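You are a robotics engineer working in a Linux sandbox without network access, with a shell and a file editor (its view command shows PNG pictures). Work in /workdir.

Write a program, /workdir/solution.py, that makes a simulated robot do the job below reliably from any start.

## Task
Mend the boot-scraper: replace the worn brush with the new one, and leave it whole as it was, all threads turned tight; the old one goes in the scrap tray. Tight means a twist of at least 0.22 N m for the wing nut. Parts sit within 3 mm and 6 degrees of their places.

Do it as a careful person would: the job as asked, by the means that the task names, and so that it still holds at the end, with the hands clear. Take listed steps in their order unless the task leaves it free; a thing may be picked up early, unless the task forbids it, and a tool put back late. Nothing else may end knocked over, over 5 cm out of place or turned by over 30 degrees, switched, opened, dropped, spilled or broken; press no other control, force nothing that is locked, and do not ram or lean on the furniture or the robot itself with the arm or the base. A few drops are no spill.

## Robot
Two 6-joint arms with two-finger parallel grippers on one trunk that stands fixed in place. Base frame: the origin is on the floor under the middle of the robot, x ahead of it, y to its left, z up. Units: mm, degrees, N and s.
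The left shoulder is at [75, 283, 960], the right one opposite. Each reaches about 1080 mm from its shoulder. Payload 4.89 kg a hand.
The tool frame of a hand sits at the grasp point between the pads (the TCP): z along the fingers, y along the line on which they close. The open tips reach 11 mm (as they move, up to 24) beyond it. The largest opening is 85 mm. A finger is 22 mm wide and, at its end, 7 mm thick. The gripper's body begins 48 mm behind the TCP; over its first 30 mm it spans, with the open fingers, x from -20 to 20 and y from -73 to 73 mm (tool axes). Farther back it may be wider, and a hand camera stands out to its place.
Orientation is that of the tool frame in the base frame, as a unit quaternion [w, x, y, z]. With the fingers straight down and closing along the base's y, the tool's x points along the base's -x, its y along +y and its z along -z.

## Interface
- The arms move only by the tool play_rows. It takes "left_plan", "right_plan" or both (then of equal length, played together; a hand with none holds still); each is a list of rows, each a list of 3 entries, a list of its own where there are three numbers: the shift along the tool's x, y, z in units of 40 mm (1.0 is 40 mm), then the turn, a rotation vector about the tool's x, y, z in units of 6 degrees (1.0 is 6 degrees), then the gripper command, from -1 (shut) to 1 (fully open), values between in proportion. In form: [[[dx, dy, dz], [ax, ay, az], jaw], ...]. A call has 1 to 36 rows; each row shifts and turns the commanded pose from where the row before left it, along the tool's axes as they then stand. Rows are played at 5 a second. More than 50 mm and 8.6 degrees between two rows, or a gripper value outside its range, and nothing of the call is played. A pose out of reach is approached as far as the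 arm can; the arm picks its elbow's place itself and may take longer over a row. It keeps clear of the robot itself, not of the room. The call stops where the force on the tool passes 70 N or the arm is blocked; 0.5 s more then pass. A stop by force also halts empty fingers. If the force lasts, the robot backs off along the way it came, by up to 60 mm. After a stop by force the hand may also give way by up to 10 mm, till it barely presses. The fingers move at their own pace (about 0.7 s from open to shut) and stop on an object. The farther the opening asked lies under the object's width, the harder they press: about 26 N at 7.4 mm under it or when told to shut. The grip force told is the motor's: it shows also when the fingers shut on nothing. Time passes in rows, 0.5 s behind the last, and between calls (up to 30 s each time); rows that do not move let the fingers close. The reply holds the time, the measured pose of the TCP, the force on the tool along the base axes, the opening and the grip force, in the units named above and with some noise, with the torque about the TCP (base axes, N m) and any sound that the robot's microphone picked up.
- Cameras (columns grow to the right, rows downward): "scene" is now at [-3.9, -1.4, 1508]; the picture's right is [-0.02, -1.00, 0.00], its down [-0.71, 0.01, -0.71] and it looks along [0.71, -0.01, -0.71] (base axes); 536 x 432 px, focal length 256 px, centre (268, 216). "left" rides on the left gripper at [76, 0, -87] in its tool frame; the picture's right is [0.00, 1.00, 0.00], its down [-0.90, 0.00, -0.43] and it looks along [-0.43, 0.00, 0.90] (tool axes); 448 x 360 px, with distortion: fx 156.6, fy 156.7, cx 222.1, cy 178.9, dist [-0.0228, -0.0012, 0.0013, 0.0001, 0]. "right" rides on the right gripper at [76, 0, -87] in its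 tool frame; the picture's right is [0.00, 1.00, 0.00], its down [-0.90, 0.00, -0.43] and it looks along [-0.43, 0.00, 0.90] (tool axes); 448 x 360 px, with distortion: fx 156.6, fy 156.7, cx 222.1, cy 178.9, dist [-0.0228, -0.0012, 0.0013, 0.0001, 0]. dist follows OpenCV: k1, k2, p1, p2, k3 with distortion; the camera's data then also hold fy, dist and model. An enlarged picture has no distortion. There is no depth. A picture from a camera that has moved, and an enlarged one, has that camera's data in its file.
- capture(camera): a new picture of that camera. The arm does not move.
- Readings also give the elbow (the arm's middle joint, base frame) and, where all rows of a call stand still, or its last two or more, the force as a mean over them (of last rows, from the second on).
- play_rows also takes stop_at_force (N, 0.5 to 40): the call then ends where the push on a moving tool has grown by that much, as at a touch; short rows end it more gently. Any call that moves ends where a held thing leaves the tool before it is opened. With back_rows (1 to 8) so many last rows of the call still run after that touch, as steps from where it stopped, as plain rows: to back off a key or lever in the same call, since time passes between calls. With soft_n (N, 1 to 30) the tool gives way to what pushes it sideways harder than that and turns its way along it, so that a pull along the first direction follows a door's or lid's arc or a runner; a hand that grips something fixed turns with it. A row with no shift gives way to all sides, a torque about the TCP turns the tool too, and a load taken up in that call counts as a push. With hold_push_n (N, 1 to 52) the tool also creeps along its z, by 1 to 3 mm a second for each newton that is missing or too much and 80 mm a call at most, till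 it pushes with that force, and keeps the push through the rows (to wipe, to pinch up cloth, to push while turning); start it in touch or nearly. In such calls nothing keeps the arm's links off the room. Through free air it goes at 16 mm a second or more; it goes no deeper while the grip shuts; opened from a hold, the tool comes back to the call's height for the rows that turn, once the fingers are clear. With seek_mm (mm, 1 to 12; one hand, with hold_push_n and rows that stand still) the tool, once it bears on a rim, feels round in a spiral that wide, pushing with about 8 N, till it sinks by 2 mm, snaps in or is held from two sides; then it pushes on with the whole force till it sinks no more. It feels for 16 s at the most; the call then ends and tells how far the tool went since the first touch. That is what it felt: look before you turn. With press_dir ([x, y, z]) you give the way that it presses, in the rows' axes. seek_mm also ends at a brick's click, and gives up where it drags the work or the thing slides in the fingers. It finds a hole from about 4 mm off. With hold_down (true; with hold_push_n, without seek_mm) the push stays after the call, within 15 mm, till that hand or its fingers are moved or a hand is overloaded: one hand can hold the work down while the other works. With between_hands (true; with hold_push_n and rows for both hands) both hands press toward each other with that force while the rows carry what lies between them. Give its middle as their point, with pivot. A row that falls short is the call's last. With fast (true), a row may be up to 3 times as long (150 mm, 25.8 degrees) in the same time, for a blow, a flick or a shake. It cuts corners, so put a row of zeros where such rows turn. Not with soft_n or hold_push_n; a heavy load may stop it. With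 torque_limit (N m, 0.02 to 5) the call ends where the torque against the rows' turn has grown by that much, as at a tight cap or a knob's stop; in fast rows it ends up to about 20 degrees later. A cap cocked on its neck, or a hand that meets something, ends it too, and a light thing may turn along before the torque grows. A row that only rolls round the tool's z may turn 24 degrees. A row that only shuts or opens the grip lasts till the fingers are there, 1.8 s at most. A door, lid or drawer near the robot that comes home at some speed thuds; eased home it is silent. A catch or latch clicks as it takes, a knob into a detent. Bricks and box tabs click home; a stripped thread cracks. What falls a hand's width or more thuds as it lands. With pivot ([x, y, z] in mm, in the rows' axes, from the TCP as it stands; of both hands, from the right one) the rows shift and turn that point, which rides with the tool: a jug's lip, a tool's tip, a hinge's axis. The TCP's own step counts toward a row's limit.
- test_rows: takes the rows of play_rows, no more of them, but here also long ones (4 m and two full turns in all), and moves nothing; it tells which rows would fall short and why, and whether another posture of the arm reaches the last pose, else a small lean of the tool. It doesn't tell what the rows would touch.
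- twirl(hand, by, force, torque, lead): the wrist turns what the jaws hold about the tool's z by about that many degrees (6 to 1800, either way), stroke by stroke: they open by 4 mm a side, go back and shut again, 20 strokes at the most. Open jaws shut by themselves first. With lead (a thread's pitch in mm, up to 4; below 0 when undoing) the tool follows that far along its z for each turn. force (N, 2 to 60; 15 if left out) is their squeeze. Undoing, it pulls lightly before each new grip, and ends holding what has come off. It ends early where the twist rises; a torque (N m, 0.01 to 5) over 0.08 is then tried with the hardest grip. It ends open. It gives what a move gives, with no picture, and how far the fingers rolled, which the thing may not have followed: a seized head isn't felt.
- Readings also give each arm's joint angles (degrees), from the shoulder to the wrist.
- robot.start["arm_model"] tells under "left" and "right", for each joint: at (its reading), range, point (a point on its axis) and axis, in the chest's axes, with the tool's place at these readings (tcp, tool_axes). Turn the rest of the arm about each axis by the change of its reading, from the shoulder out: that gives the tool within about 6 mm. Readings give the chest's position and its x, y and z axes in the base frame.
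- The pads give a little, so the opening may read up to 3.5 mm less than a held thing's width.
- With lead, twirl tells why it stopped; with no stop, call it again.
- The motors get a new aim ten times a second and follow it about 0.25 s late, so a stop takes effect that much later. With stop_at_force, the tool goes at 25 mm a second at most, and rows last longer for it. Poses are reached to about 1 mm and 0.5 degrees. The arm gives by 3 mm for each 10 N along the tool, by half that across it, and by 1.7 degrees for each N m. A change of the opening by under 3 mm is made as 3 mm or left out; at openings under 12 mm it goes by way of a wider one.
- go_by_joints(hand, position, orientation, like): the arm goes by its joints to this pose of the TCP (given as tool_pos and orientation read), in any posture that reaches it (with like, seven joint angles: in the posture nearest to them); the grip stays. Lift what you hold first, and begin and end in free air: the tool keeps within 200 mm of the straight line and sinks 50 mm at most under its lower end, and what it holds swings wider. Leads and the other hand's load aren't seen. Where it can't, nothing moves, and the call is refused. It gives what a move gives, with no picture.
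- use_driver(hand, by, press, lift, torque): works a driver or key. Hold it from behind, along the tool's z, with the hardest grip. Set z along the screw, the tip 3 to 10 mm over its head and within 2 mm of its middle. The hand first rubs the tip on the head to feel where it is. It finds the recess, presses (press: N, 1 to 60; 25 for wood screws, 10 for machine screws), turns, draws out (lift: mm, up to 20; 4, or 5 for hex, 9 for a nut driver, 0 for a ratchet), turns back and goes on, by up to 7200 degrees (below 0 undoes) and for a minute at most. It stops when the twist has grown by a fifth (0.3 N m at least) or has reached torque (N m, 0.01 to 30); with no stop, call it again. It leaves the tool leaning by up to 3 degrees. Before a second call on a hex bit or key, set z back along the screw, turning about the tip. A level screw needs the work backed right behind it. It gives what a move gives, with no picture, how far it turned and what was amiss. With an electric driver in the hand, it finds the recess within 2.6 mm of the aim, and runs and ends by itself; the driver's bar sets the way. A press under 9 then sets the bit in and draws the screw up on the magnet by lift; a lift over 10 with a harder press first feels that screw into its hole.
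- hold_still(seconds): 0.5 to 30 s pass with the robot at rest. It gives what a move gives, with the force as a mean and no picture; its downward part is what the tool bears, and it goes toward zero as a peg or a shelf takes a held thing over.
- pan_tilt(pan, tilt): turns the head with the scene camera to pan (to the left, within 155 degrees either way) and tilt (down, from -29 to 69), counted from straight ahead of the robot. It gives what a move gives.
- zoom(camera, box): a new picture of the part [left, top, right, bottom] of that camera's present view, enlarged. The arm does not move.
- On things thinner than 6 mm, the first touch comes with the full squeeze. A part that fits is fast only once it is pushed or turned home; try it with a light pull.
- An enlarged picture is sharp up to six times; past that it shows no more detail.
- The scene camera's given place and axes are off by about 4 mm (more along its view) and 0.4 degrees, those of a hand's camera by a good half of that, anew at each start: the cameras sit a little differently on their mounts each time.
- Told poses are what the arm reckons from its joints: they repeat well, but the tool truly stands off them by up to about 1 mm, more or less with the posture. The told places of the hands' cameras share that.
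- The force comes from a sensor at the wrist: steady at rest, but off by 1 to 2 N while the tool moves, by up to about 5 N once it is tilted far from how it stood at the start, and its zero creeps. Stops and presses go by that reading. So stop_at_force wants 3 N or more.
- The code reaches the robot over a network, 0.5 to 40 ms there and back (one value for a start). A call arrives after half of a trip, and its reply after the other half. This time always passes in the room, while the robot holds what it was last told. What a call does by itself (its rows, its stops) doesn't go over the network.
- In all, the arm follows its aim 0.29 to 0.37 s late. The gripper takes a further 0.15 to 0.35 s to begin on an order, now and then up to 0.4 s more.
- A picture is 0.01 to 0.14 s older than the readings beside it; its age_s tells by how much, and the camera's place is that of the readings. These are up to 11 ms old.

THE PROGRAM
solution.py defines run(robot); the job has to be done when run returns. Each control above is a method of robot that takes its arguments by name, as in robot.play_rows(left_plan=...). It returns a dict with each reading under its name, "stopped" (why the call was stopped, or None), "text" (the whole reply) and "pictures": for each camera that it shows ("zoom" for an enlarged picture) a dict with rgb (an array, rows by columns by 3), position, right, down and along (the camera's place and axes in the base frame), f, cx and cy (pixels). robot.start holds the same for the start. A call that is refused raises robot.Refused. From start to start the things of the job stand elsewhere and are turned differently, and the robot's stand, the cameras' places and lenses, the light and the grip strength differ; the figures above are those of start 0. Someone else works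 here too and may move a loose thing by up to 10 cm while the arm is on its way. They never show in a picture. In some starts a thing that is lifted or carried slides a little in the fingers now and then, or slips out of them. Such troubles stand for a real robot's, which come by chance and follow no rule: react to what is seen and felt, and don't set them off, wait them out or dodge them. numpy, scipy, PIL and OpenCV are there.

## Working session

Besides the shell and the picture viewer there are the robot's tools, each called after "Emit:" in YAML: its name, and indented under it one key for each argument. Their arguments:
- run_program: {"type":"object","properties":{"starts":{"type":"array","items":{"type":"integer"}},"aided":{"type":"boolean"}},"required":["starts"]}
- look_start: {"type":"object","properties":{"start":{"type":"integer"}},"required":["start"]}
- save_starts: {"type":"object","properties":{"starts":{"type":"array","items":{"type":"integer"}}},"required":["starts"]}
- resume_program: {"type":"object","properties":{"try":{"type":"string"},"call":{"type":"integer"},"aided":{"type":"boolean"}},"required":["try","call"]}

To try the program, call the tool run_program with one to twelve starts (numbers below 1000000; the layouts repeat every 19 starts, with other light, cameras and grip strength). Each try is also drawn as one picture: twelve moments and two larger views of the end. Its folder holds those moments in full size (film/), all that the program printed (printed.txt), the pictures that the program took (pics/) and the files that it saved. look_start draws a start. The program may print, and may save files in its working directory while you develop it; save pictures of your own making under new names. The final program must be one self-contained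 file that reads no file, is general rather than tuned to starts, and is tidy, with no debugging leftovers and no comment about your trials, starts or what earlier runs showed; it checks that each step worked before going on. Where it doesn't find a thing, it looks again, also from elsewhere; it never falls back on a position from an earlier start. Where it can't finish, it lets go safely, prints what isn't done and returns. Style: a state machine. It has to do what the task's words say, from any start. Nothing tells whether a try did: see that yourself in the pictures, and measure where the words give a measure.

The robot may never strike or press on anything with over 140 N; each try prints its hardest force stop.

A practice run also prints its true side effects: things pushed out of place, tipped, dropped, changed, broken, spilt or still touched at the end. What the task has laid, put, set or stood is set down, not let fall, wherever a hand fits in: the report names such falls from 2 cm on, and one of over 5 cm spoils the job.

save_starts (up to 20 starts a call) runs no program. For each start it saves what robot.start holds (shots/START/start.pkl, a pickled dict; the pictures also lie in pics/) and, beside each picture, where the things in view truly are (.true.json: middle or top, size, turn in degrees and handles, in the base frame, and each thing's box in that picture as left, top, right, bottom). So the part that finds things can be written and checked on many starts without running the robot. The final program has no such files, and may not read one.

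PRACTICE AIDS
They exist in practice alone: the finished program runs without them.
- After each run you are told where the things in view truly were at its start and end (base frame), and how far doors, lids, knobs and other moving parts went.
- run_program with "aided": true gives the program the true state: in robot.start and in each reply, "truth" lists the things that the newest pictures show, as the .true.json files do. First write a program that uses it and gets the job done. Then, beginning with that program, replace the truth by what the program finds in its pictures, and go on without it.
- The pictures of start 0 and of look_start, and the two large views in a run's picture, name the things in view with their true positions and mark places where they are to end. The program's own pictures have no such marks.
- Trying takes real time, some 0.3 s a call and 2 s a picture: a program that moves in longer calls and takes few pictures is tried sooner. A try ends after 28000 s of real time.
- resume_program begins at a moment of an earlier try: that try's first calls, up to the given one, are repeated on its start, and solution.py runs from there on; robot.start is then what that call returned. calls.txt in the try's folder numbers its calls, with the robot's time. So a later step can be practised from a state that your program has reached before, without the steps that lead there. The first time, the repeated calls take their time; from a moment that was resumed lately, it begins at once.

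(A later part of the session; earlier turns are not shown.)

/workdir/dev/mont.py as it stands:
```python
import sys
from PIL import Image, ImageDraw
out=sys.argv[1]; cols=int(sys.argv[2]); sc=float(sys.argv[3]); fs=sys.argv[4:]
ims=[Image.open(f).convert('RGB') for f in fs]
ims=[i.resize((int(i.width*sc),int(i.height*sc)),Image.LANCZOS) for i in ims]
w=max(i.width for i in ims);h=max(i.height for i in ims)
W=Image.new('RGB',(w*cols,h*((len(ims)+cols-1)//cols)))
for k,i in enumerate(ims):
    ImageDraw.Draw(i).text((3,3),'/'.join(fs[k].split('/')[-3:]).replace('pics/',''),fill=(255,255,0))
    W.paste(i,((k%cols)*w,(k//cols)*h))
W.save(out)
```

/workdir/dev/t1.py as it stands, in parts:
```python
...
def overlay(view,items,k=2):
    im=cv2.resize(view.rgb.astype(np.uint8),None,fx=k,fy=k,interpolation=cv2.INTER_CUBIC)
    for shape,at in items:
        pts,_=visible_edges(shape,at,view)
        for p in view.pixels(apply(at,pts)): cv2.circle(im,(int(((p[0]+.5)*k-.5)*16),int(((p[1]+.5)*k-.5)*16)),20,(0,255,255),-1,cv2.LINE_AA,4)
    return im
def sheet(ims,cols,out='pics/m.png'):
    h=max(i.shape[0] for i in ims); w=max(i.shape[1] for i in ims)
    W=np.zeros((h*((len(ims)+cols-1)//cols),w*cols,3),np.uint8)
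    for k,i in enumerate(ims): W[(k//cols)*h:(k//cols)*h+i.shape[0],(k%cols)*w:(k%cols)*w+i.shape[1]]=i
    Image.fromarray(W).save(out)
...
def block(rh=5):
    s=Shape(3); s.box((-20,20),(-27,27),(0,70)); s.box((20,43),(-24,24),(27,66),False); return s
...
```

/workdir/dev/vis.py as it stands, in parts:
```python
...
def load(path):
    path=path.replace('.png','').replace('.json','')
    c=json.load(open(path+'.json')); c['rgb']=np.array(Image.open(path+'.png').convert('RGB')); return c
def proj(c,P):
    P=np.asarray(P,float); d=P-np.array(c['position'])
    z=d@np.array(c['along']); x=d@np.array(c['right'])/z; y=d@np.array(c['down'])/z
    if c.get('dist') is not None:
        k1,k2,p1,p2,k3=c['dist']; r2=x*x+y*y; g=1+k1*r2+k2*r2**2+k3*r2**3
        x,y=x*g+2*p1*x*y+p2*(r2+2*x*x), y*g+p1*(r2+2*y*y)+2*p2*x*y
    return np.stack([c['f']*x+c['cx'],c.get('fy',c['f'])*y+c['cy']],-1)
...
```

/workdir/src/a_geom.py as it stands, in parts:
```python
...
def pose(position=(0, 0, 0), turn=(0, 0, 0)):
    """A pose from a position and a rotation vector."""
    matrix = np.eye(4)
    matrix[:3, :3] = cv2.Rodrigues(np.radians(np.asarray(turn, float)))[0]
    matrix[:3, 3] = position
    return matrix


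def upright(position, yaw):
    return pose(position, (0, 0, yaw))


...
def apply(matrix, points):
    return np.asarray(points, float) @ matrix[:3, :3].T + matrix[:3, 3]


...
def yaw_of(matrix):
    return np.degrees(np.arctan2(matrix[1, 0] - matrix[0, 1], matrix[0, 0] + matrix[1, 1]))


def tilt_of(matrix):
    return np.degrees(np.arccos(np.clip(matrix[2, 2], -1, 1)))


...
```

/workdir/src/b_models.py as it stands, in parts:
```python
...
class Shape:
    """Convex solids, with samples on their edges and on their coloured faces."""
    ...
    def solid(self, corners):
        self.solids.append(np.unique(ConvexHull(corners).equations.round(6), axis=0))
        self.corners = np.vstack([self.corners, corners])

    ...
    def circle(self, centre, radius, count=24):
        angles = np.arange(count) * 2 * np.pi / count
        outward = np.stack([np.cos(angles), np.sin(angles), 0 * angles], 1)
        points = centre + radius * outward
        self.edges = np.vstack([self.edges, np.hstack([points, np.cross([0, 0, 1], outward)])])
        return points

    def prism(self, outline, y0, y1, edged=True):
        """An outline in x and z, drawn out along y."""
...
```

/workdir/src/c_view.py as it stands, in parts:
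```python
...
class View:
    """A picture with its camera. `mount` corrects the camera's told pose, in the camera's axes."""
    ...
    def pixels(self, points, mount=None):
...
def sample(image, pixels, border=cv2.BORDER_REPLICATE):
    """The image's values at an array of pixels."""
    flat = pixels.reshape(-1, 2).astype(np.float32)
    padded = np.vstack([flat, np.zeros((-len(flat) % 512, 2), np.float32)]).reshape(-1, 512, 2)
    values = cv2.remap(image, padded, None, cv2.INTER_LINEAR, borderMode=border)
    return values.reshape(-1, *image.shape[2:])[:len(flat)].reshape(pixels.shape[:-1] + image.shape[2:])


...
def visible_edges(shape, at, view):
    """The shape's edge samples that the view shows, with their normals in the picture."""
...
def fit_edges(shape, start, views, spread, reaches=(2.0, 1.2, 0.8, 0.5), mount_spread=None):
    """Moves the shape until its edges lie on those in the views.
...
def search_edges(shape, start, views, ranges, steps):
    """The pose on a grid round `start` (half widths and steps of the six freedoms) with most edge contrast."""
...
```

View /workdir/pics/m.png

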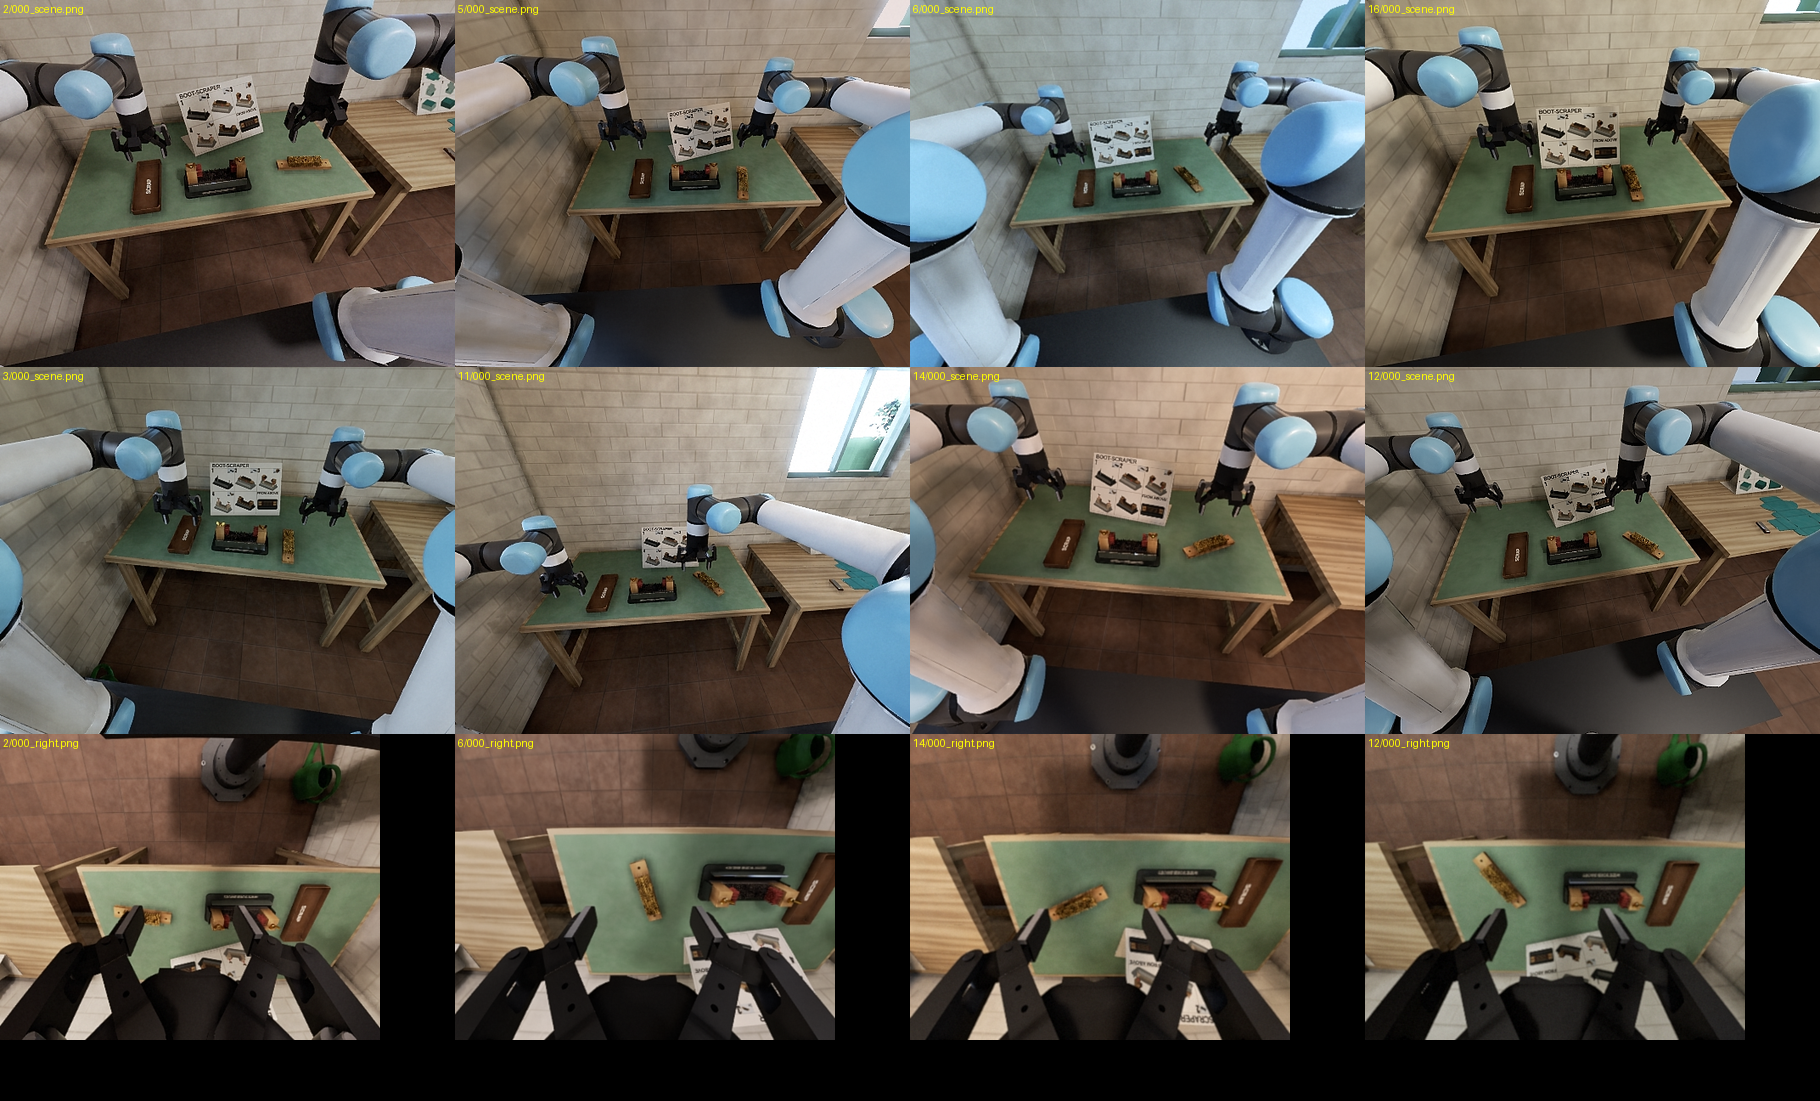

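```bash
cd /workdir && cat > dev/t3.py <<'E'
import sys,json; sys.path.insert(0,'dev')
from vis import *
np.set_printoptions(precision=2,suppress=True,linewidth=200)
def col(c,P):
    uv=proj(c,np.array(P,float))-.5
    im=cv2.GaussianBlur(c['rgb'].astype(np.float32),(0,0),.6)
    v=cv2.remap(im,uv[None,:,0].astype(np.float32),uv[None,:,1].astype(np.float32),cv2.INTER_LINEAR)[0]
    return np.median(v,0)
def f(v): v=v+6; return np.array([np.log(v[0]/v[1]),np.log(v[2]/v[1]),np.log(v[1])])
for cam in ('scene','right'):
  print(cam,'table(a,b,l) | rel: wood, bristle, tray, dark')
  for s in range(19):
    c=load(f'shots/{s}/pics/000_{cam}'); T=json.load(open(f'shots/{s}/pics/000_scene.true.json'))['things']
    g={t['name']:t for t in T}; X,Y=g['worn brush']['centre'][:2]; nb=g['new brush']; a=np.radians(nb['yaw']); d=np.array([np.cos(a),np.sin(a),0]); C=np.array(nb['centre']); 
    t=f(col(c,[(X-140,Y+k,740) for k in range(-150,200,20)]))
    w=f(col(c,[C+d*k+[0,0,-3] for k in (-115,-95,95,115)]))-t
    b=f(col(c,[C+d*k+[0,0,15] for k in range(-60,60,6)]))-t
    tr=f(col(c,[(X+20+k,Y+320,750) for k in range(-100,100,10)]))-t
    dk=f(col(c,[(X-70,Y+k,760) for k in range(-100,100,10)]))-t
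    print(s,t,'|',w,b,tr,dk)
E
python3 dev/t3.py
```

```text
scene table(a,b,l) | rel: wood, bristle, tray, dark
0 [-0.15 -0.18  4.87] | [ 0.45 -0.24 -0.02] [ 0.45 -0.52 -0.51] [ 0.65 -0.33 -0.99] [ 0.18 -0.02 -1.06]
1 [-0.22 -0.2   4.79] | [ 0.6  -0.43 -0.73] [ 0.55 -0.54 -0.65] [ 0.69 -0.38 -1.1 ] [ 0.22  0.1  -1.4 ]
2 [-0.13 -0.22  4.71] | [ 0.4  -0.2   0.16] [ 0.5  -0.44 -0.36] [ 0.6  -0.19 -0.75] [ 0.25  0.03 -1.02]
3 [-0.27 -0.17  4.72] | [ 0.51 -0.3  -0.31] [ 0.53 -0.64 -0.52] [ 0.66 -0.36 -1.16] [ 0.17  0.03 -1.22]
4 [-0.12 -0.36  4.6 ] | [ 0.5  -0.24 -0.02] [ 0.51 -0.44 -0.47] [ 0.6  -0.25 -0.67] [ 0.17  0.05 -0.93]
5 [-0.26 -0.13  4.5 ] | [ 0.6  -0.35  0.04] [ 0.66 -0.64 -0.48] [ 0.77 -0.48 -1.03] [ 0.22  0.08 -1.26]
6 [-0.33 -0.15  4.51] | [ 0.51 -0.25  0.06] [ 0.54 -0.59 -0.55] [ 0.59 -0.11 -0.5 ] [ 0.22  0.09 -0.59]
7 [-0.27 -0.15  4.72] | [ 0.53 -0.33 -0.  ] [ 0.64 -0.83 -0.67] [ 0.58 -0.19 -0.51] [ 0.15 -0.03 -1.35]
8 [-0.24 -0.12  4.86] | [ 0.52 -0.25 -0.07] [ 0.57 -0.66 -0.56] [ 0.69 -0.3  -0.93] [ 0.24  0.06 -1.38]
9 [-0.24 -0.17  4.78] | [ 0.51 -0.5  -0.62] [ 0.53 -0.72 -0.68] [ 0.76 -0.42 -1.18] [ 0.25  0.04 -0.67]
10 [-0.1  -0.28  4.89] | [ 0.45 -0.26 -0.07] [ 0.54 -0.46 -0.7 ] [ 0.64 -0.33 -0.9 ] [ 0.29 -0.05 -1.5 ]
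11 [-0.2  -0.16  4.72] | [ 0.47 -0.26 -0.25] [ 0.49 -0.65 -0.72] [ 0.69 -0.42 -1.15] [ 0.16 -0.01 -1.2 ]
12 [-0.16 -0.27  4.35] | [ 0.4  -0.15  0.38] [ 0.48 -0.49 -0.09] [ 0.62 -0.23 -0.58] [ 0.14  0.1  -0.7 ]
13 [-0.26 -0.13  4.59] | [ 0.55 -0.29 -0.15] [ 0.55 -0.61 -0.55] [ 0.73 -0.42 -1.19] [ 0.25  0.08 -0.42]
14 [-0.12 -0.24  4.71] | [ 0.51 -0.26 -0.04] [ 0.55 -0.73 -0.6 ] [ 0.68 -0.38 -1.02] [ 0.23  0.11 -0.35]
15 [-0.2  -0.23  4.96] | [ 0.48 -0.24 -0.09] [ 0.55 -0.58 -0.65] [ 0.61 -0.26 -0.91] [ 0.24  0.1  -0.4 ]
16 [-0.19 -0.29  4.41] | [ 0.49 -0.25  0.12] [ 0.56 -0.6  -0.29] [ 0.53 -0.11 -0.32] [ 0.19 -0.01 -1.2 ]
17 [-0.16 -0.26  4.67] | [ 0.51 -0.24 -0.25] [ 0.51 -0.55 -0.72] [ 0.64 -0.31 -0.76] [ 0.26  0.01 -1.22]
18 [-0.21 -0.19  4.62] | [ 0.52 -0.32 -0.01] [ 0.52 -0.6  -0.54] [ 0.76 -0.49 -1.05] [ 0.22 -0.04 -1.48]
right table(a,b,l) | rel: wood, bristle, tray, dark
0 [-0.14 -0.17  4.98] | [ 0.42 -0.22 -0.07] [ 0.46 -0.59 -0.86] [ 0.62 -0.29 -0.9 ] [ 0.22 -0.03 -1.22]
1 [-0.26 -0.17  4.83] | [ 0.51 -0.29 -0.16] [ 0.55 -0.69 -0.69] [ 0.65 -0.28 -0.98] [ 0.19  0.02 -1.3 ]
2 [-0.1  -0.24  4.94] | [ 0.31 -0.15  0.21] [ 0.44 -0.55 -1.08] [ 0.57 -0.2  -0.76] [ 0.24  0.01 -1.41]
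3 [-0.27 -0.16  4.89] | [ 0.51 -0.27 -0.21] [ 0.51 -0.57 -0.66] [ 0.65 -0.31 -0.98] [ 0.19  0.08 -1.09]
4 [-0.1  -0.31  4.69] | [ 0.43 -0.22  0.11] [ 0.51 -0.52 -0.49] [ 0.57 -0.21 -0.51] [ 0.22  0.08 -0.58]
5 [-0.33 -0.12  4.69] | [ 0.56 -0.3   0.15] [ 0.59 -0.64 -0.52] [ 0.75 -0.38 -0.91] [ 0.24  0.13 -0.69]
6 [-0.17 -0.21  4.6 ] | [ 0.4  -0.16  0.34] [ 0.54 -0.57 -0.21] [ 0.6  -0.21 -0.5 ] [ 0.18  0.05 -1.41]
7 [-0.21 -0.19  4.73] | [ 0.52 -0.32  0.11] [ 0.54 -0.67 -0.51] [ 0.65 -0.33 -0.74] [ 0.25  0.07 -0.37]
8 [-0.23 -0.13  4.86] | [ 0.48 -0.23 -0.03] [ 0.57 -0.61 -0.64] [ 0.68 -0.26 -0.9 ] [ 0.25  0.09 -0.69]
9 [-0.23 -0.19  4.88] | [ 0.52 -0.25 -0.1 ] [ 0.52 -0.56 -0.54] [ 0.71 -0.41 -1.06] [ 0.17 -0.05 -1.59]
10 [-0.15 -0.25  5.02] | [ 0.4  -0.3  -0.11] [ 0.48 -0.55 -0.42] [ 0.59 -0.26 -0.81] [ 0.2  -0.05 -1.22]
11 [-0.23 -0.11  4.97] | [ 0.44 -0.23 -0.32] [ 0.57 -0.72 -0.96] [ 0.67 -0.32 -1.06] [ 0.18  0.03 -1.52]
12 [-0.19 -0.26  4.52] | [ 0.39 -0.15  0.43] [ 0.52 -0.56 -0.25] [ 0.58 -0.17 -0.44] [ 0.23  0.12 -0.12]
13 [-0.22 -0.16  4.92] | [ 0.53 -0.25 -0.1 ] [ 0.54 -0.62 -0.68] [ 0.67 -0.35 -0.99] [ 0.24  0.08 -0.67]
14 [-0.14 -0.23  4.88] | [ 0.49 -0.27 -0.12] [ 0.57 -0.73 -0.9 ] [ 0.65 -0.32 -0.97] [ 0.23  0.08 -0.67]
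15 [-0.17 -0.23  4.87] | [ 0.45 -0.28 -0.03] [ 0.54 -0.69 -0.73] [ 0.62 -0.27 -0.83] [ 0.17 -0.   -1.3 ]
16 [-0.18 -0.28  4.48] | [ 0.49 -0.2   0.23] [ 0.59 -0.65 -0.61] [ 0.65 -0.24 -0.66] [ 0.22  0.04 -1.36]
17 [-0.14 -0.25  4.84] | [ 0.42 -0.26 -0.06] [ 0.56 -0.71 -0.76] [ 0.6  -0.29 -0.64] [ 0.22 -0.11 -1.36]
18 [-0.2  -0.21  4.71] | [ 0.52 -0.25  0.09] [ 0.58 -0.83 -0.79] [ 0.72 -0.43 -0.87] [ 0.24 -0.02 -1.02]
```

```bash
cd /workdir && grep -E "^PIC" runs/011_start0/printed.txt | cut -c1-170 | sed -n '1,60p' | awk '{print NR": "$0}' | cut -c1-130 | head -52; P=runs/011_start0/pics; python3 dev/mont.py pics/m.png 2 2 $P/009_zoom.png $P/193_zoom.png $P/128_zoom.png $P/154_right.png
```

```text
1: PIC cal left [784.4, 205.4, 898.7] [-0.002, -0.707, 0.707, 0.001] 85.1 [('new brush', [709.0, -288.0, 761.0], 103.0, 0), ('side
2: PIC cal left [784.3, 204.3, 898.4] [-0.001, 0.0, 1.0, 0.001] 85.1 [('new brush', [709.0, -288.0, 761.0], 103.0, 0), ('side brus
3: PIC cal left [784.4, 204.3, 898.6] [-0.001, 0.706, 0.708, 0.001] 85.1 [('new brush', [709.0, -288.0, 761.0], 103.0, 0), ('side 
4: PIC nut hub held left [785.4, 205.9, 890.3] [0.001, 0.708, -0.707, 0.001] 16.3 [('new brush', [709.0, -288.0, 761.0], 103.0, 0)
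5: PIC nut table left [645.2, 295.8, 808.3] [0.0, 0.708, -0.707, 0.001] 52.5 [('new brush', [709.0, -288.0, 761.0], 103.0, 0), ('s
6: PIC block on stud left [710.3, 254.4, 899.9] [-0.001, 0.998, -0.066, 0.002] 85.1 [('new brush', [709.0, -288.0, 761.0], 103.0, 
7: PIC block held left [709.9, 254.5, 913.7] [-0.001, 0.998, -0.066, 0.002] 0.0 [('new brush', [709.0, -288.0, 761.0], 103.0, 0), 
8: PIC block table left [723.2, 393.6, 851.6] [-0.001, 0.998, -0.066, 0.002] 75.2 [('new brush', [709.0, -288.0, 761.0], 103.0, 0)
9: PIC stud left [721.5, 377.3, 908.7] [0.003, 1.0, 0.03, 0.002] 75.2 [('new brush', [709.0, -288.0, 761.0], 103.0, 0), ('side bru
10: PIC cal right [785.4, -4.6, 897.8] [0.002, 0.708, -0.706, -0.001] 85.1 [('new brush', [709.0, -288.0, 761.0], 103.0, 0), ('sid
11: PIC cal right [785.3, -4.6, 898.0] [-0.002, 0.0, 1.0, 0.001] 85.1 [('new brush', [709.0, -288.0, 761.0], 103.0, 0), ('side bru
12: PIC cal right [785.1, -4.6, 897.9] [-0.002, 0.707, 0.707, 0.001] 85.1 [('new brush', [709.0, -288.0, 761.0], 103.0, 0), ('side
13: PIC nut hub held right [784.8, -5.5, 890.4] [0.001, -0.706, 0.708, 0.0] 16.3 [('new brush', [709.0, -288.0, 761.0], 103.0, 0),
14: PIC nut table right [644.4, -26.1, 808.3] [0.001, -0.707, 0.708, 0.001] 52.5 [('new brush', [709.0, -288.0, 761.0], 103.0, 0),
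15: PIC block on stud right [783.7, -5.4, 899.8] [0.001, 0.709, -0.705, 0.001] 85.1 [('new brush', [709.0, -288.0, 761.0], 103.0, 
16: PIC block held right [784.0, -5.2, 913.9] [0.001, 0.709, -0.705, 0.001] 54.1 [('new brush', [709.0, -288.0, 761.0], 103.0, 0),
17: PIC block table right [644.2, 69.9, 858.1] [0.0, 0.709, -0.705, 0.001] 75.5 [('new brush', [709.0, -288.0, 761.0], 103.0, 0), 
18: PIC stud right [784.3, -5.8, 900.0] [-0.003, 0.001, 1.0, 0.0] 75.5 [('new brush', [709.0, -288.0, 761.0], 103.0, 0), ('side br
19: PIC worn left [414.9, 683.0, 714.4] [-0.001, 0.725, -0.689, 0.004] 85.1 [('new brush', [709.0, -288.0, 761.0], 103.0, 0), ('si
20: PIC worn held left [415.3, 682.4, 590.1] [0.001, 0.725, -0.689, 0.004] 0.0 [('new brush', [709.0, -288.0, 761.0], 103.0, 0), (
21: PIC worn held up left [414.8, 682.4, 693.8] [0.001, 0.725, -0.689, 0.004] 0.0 [('new brush', [709.0, -288.0, 761.0], 103.0, 0)
22: PIC over tray left [410.4, 382.2, 695.3] [0.003, 1.0, 0.024, 0.002] 0.0 [('new brush', [709.0, -288.0, 761.0], 103.0, 0), ('si
23: PIC in tray left [409.6, 381.3, 705.8] [0.003, 1.0, 0.024, 0.003] 68.8 [('new brush', [709.0, -288.0, 761.0], 103.0, 0), ('sid
24: PIC stud bare right [784.1, 129.1, 890.0] [0.0, 0.709, 0.705, 0.0] 85.1 [('new brush', [709.0, -288.0, 761.0], 103.0, 0), ('si
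25: PIC bare right [784.1, 129.1, 890.0] [0.0, 0.709, 0.705, 0.0] 85.1 [('new brush', [709.0, -288.0, 761.0], 103.0, 0), ('side br
26: PIC stud bare right [784.4, 70.8, 890.6] [0.0, 0.707, -0.707, 0.0] 85.1 [('new brush', [709.0, -288.0, 761.0], 103.0, 0), ('si
27: PIC bare right [784.4, 70.8, 890.6] [0.0, 0.707, -0.707, 0.0] 85.1 [('new brush', [709.0, -288.0, 761.0], 103.0, 0), ('side br
28: PIC new right [708.3, -289.1, 900.9] [-0.002, 0.623, 0.783, -0.001] 85.1 [('new brush', [709.0, -288.0, 761.0], 103.0, 0), ('s
29: PIC new held right [707.9, -288.2, 880.2] [0.0, 0.622, 0.783, -0.001] 54.1 [('new brush', [708.0, -288.0, 878.0], 103.0, 0), (
30: PIC new held over right [784.2, 100.7, 878.6] [0.001, 0.708, 0.707, -0.002] 54.1 [('new brush', [784.0, 101.0, 876.0], 89.0, 0
31: PIC near hole right [784.2, 100.7, 878.6] [0.001, 0.708, 0.707, -0.002] 54.1 [('new brush', [784.0, 101.0, 876.0], 89.0, 0), (
32: PIC near hole right [785.2, 100.2, 860.6] [-0.001, 0.708, 0.706, 0.002] 54.1 [('new brush', [785.0, 100.0, 858.0], 90.0, 2), (
33: PIC new in right [784.3, 99.2, 962.1] [0.0, 0.709, 0.705, 0.003] 68.5 [('new brush', [785.0, 98.0, 851.0], 90.0, 7), ('side br
34: PIC stud left [420.2, 579.1, 714.3] [0.004, 1.0, 0.024, 0.004] 85.1 [('new brush', [785.0, 98.0, 851.0], 90.0, 7), ('side brus
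35: PIC block held over left [795.5, 206.7, 903.0] [-0.01, 0.725, -0.688, 0.012] 0.0 [('new brush', [785.0, 98.0, 851.0], 90.0, 7)
36: PIC block back left [784.7, 204.9, 896.1] [-0.011, 0.725, -0.688, 0.012] 72.3 [('new brush', [785.0, 98.0, 851.0], 91.0, 7), (
37: PIC nut table left [644.7, 293.9, 798.2] [-0.003, 0.0, 1.0, -0.004] 60.5 [('new brush', [785.0, 98.0, 851.0], 91.0, 7), ('side
38: PIC nut held left [645.2, 294.9, 888.7] [-0.003, 0.0, 1.0, -0.004] 39.7 [('new brush', [785.0, 98.0, 851.0], 91.0, 7), ('side 
39: PIC nut held over left [783.2, 203.7, 879.1] [-0.004, -0.706, 0.708, -0.002] 39.7 [('new brush', [813.0, 81.0, 851.0], 78.0, 7
40: PIC nut done left [784.8, 205.3, 897.8] [0.001, 0.708, 0.706, -0.003] 52.5 [('new brush', [818.0, 82.0, 851.0], 77.0, 7), ('si
41: PIC stud right [782.9, -4.8, 877.5] [-0.003, -0.003, 1.0, -0.002] 85.6 [('new brush', [818.0, 82.0, 851.0], 77.0, 7), ('side b
42: PIC block held over right [781.9, -5.0, 891.2] [0.004, 0.71, -0.705, -0.003] 57.3 [('new brush', [838.0, 73.0, 851.0], 84.0, 8
43: PIC block back right [786.3, -5.0, 897.3] [0.002, 0.71, -0.704, -0.001] 72.0 [('new brush', [837.0, 73.0, 851.0], 85.0, 7), ('
44: PIC nut table right [646.4, -25.0, 798.5] [0.003, 0.0, 1.0, 0.0] 60.0 [('new brush', [837.0, 73.0, 851.0], 85.0, 7), ('side br
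45: PIC nut held right [646.0, -25.1, 889.7] [0.003, 0.0, 1.0, 0.0] 40.0 [('new brush', [837.0, 73.0, 851.0], 85.0, 7), ('side bru
46: PIC nut held over right [782.4, -6.1, 881.1] [-0.001, -0.707, 0.708, 0.0] 40.0 [('new brush', [838.0, 73.0, 851.0], 85.0, 7), 
47: PIC nut done right [785.1, -5.2, 898.5] [0.001, 0.708, 0.706, -0.002] 52.5 [('new brush', [826.0, 101.0, 853.0], 81.0, 10), ('
```

View /workdir/pics/m.png

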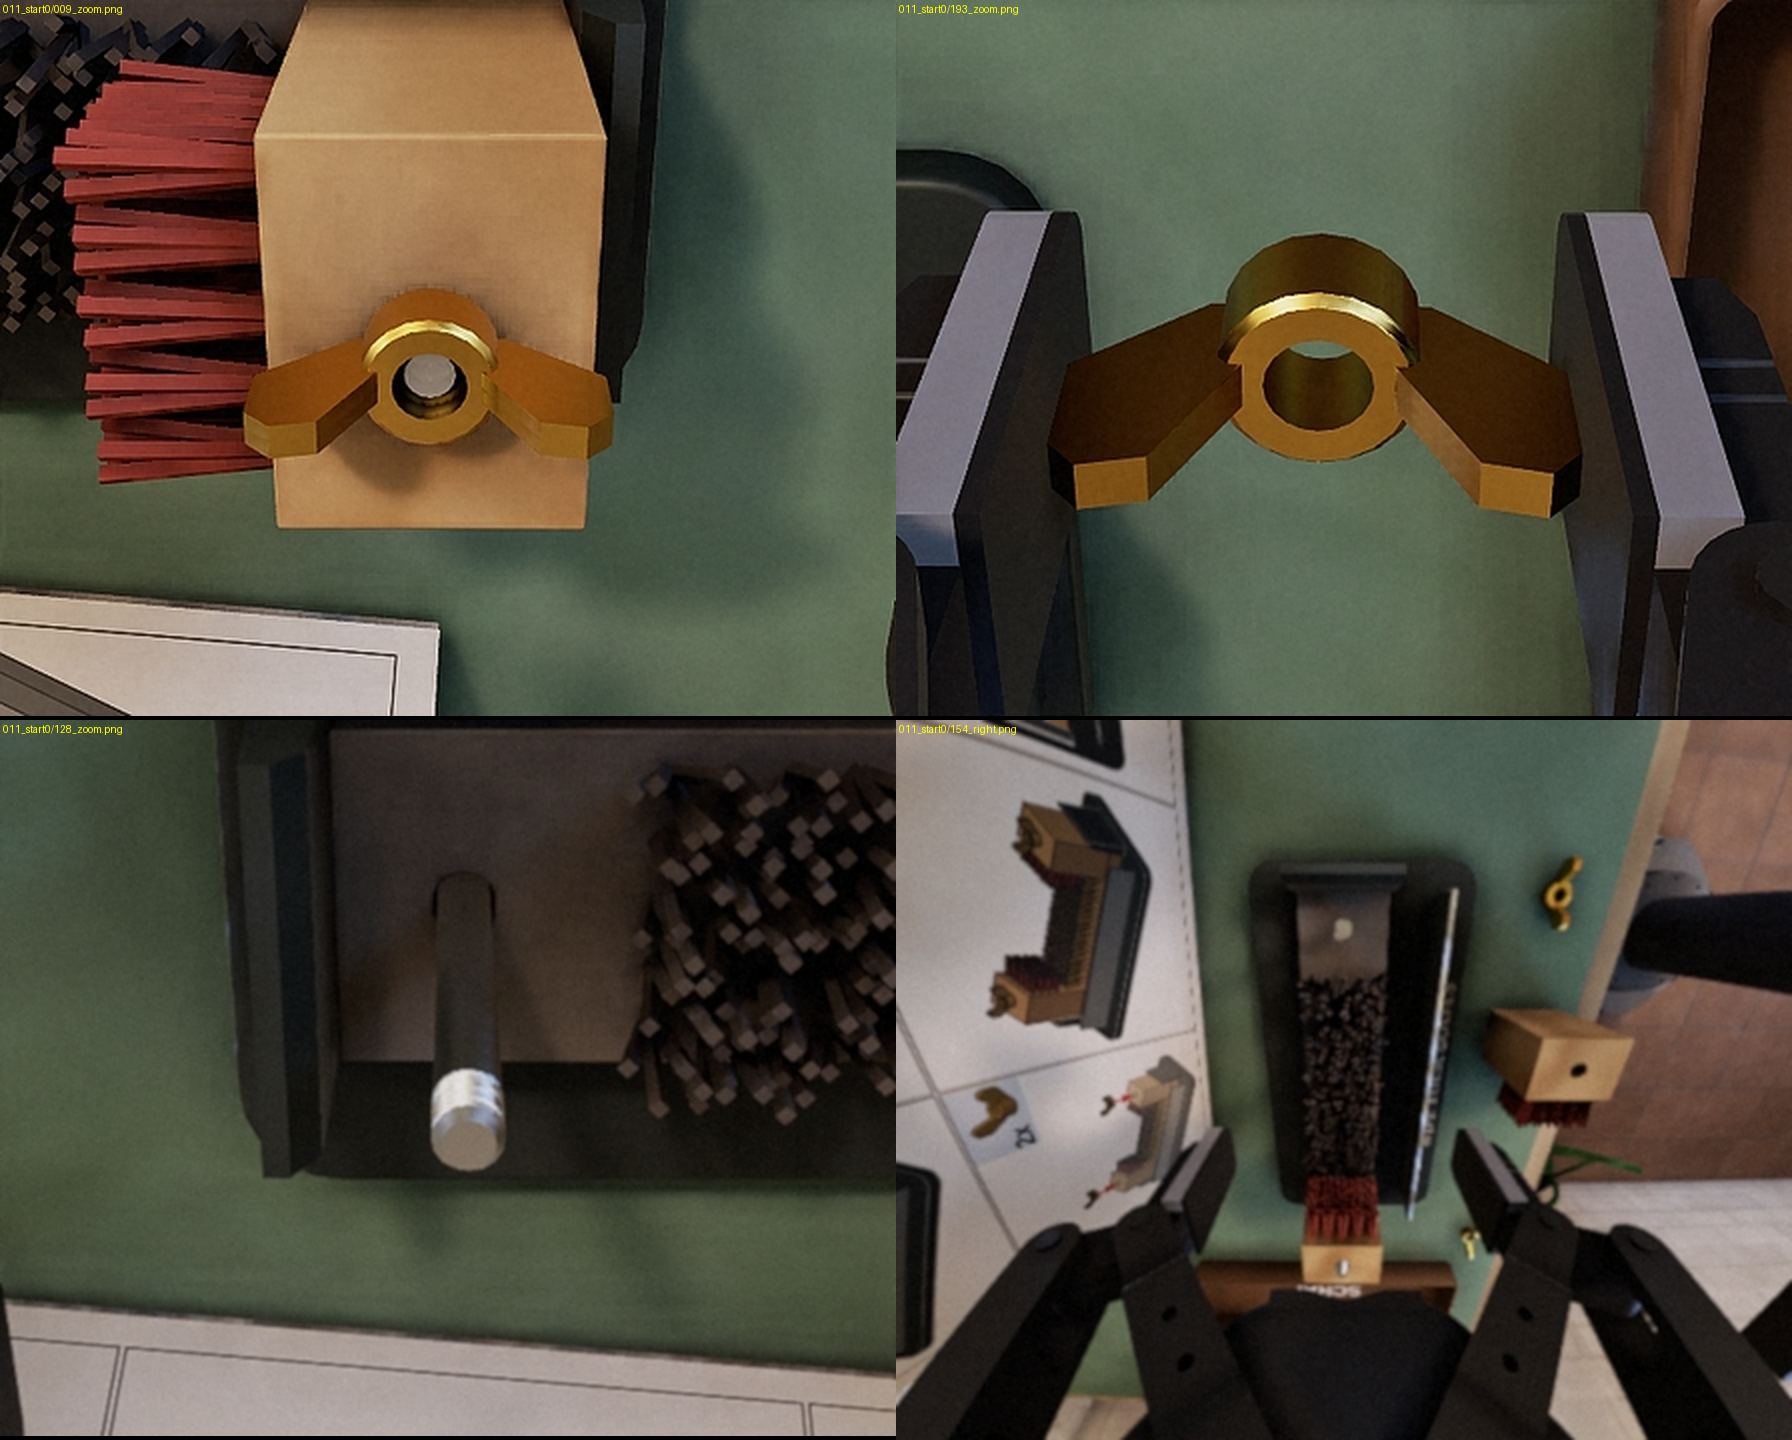

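```bash
cd /workdir && cat > dev/t4.py <<'E'
import sys; sys.path.insert(0,'dev')
src=open('dev/t1.py').read().split("if __name__")[0]; exec(src)
from scipy.optimize import minimize
def nut(p):
    s=Shape(1.2)
    H,Rb,c,z0,r1,z1,r5,z2,r2,r3,r4,t,R=p
    s.solid(np.vstack([s.circle((0,0,0),R),s.circle((0,0,H-c),R),s.circle((0,0,H),R-c)])); s.circle((0,0,H),Rb)
    for g in (1,-1): s.prism([(g*6,z0),(g*r1,z1),(g*r5,z2),(g*r2,22),(g*r3,22),(g*r4,H)],-t,t)
    return s
P='runs/011_start0/pics/%03d_zoom'
mL=np.zeros(6); mR=np.zeros(6); B=block()
L=[View(load(P%n),mL) for n in (7,9,12)]; R=[View(load(P%n),mR) for n in (74,76,79)]
aL,q=fit_edges(B,upright((785,205,770),-90),L,(3,3,.01,0,0,1),(5,4,3,2,1,.7,.5,.5),(2.5,2.5,2.5,.25,.25,.25)); print(aL[:3,3],q,mL)
aR,q=fit_edges(B,upright((785,-5,770),90),R,(3,3,.01,0,0,1),(5,4,3,2,1,.7,.5,.5),(2.5,2.5,2.5,.25,.25,.25)); print(aR[:3,3],q,mR)
sets=[[L,aL@pose((0,0,70)),(2,2,.5,0,0,3)],[R,aR@pose((0,0,70)),(2,2,.5,0,0,3)],
 [[View(load(P%193),mL)],upright((645,295,864),90),(2,2,2,2,2,2)],[[View(load(P%239),mR)],upright((646,-25,865),90),(2,2,2,2,2,2)],
 [[View(load(P%189),mL)],upright((645,296,740),90),(2,2,.3,0,0,3)],[[View(load(P%50),mL)],upright((645,296,740),90),(2,2,.3,0,0,3)]]
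p=np.array([11,4.2,1,0,19.5,10,20,18,17.5,12.5,6,2,8.])
for st in sets: st[1]=search_edges(nut(p),st[1],st[0],(3,3,0,0,0,6),(.5,.5,1,1,1,2))
def score(p):
    s=nut(p); tot=0
    for vs,at,_ in sets:
        for v in vs:
            pts,n=visible_edges(s,at,v); px=v.pixels(apply(at,pts))
            c=np.linalg.norm(sample(v.blur,px+n)-sample(v.blur,px-n),axis=1); tot+=np.mean(c/(c+1))
    return -tot
for it,b in enumerate((3,2,1.2,1)):
    for st in sets:
        st[1],q=fit_edges(nut(p),st[1],st[0],st[2],(1,.7,.5,.3)); print(st[1][:3,3],round(yaw_of(st[1]),1),round(tilt_of(st[1]),1),round(q,2),end=' | ')
        for v in st[0]: v.blur=cv2.GaussianBlur(v.smooth,(0,0),b)
    for k in list(range(len(p)))*2:
        c=[p+d*np.eye(len(p))[k] for d in np.linspace(-.4,.4,9)*b]; p=min(c,key=score)
    print('\n',p,score(p))
sheet([overlay(v,[(nut(p),st[1])],2)[100:640,100:800] for st in sets for v in st[0][:2]][:6],2)
E
python3 dev/t4.py
```

```text
[784.96 204.77 770.  ] 0.8006905317306519 [ 2.37 -1.   -1.45  0.01 -0.02 -0.05]
[785.25  -4.79 770.  ] 0.7536121010780334 [-1.29  0.14 -1.53 -0.03 -0.06 -0.  ]
[785.07 204.77 839.74] -90.0 0.0 0.59 | [785.37  -4.97 839.82] 89.8 0.0 0.49 | [647.44 294.68 863.83] 89.5 0.4 0.48 | [646.81 -25.22 864.67] 93.6 0.3 0.41 | [646.05 295.96 740.01] 90.1 0.0 0.37 | [645.36 295.93 740.02] 90.5 0.0 0.56 | 
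 [10.4  4.2  0.7 -0.6 19.2 10.3 20.  19.8 17.2 11.9  6.3  2.   8. ] -4.8311434
[785.08 204.67 839.85] -90.0 0.0 0.68 | [785.38  -4.79 839.83] 89.8 0.0 0.6 | [646.69 294.7  865.21] 89.4 1.0 0.62 | [646.43 -25.32 865.46] 93.2 1.5 0.55 | [646.13 295.87 740.04] 90.4 0.0 0.54 | [645.37 296.19 740.06] 90.5 0.0 0.59 | 
 [10.2  4.2  0.7 -0.4 19.4 10.5 20.  19.4 17.2 12.1  6.3  2.   8. ] -5.565486
[785.06 204.71 840.02] -90.0 0.0 0.72 | [785.39  -4.74 840.09] 89.8 0.0 0.64 | [646.61 294.69 865.43] 89.3 1.1 0.62 | [645.91 -25.32 866.19] 93.1 1.2 0.57 | [646.08 295.88 740.08] 90.4 0.0 0.62 | [645.37 296.22 740.09] 90.5 0.0 0.58 | 
 [10.2   4.32  0.7  -0.4  19.52 10.5  20.   19.4  17.2  11.98  6.18  2.    8.  ] -6.1771255
[785.06 204.74 840.  ] -90.0 0.0 0.72 | [785.39  -4.75 840.08] 89.8 0.0 0.64 | [646.69 294.73 865.33] 89.4 1.2 0.69 | [645.97 -25.32 866.13] 93.0 1.1 0.56 | [646.09 295.9  740.12] 90.4 0.0 0.63 | [645.36 296.42 740.14] 90.5 0.0 0.66 | 
 [10.2   4.32  0.8   0.1  19.62 10.5  20.   19.3  17.2  11.98  6.08  2.1   8.1 ] -6.3341846
```

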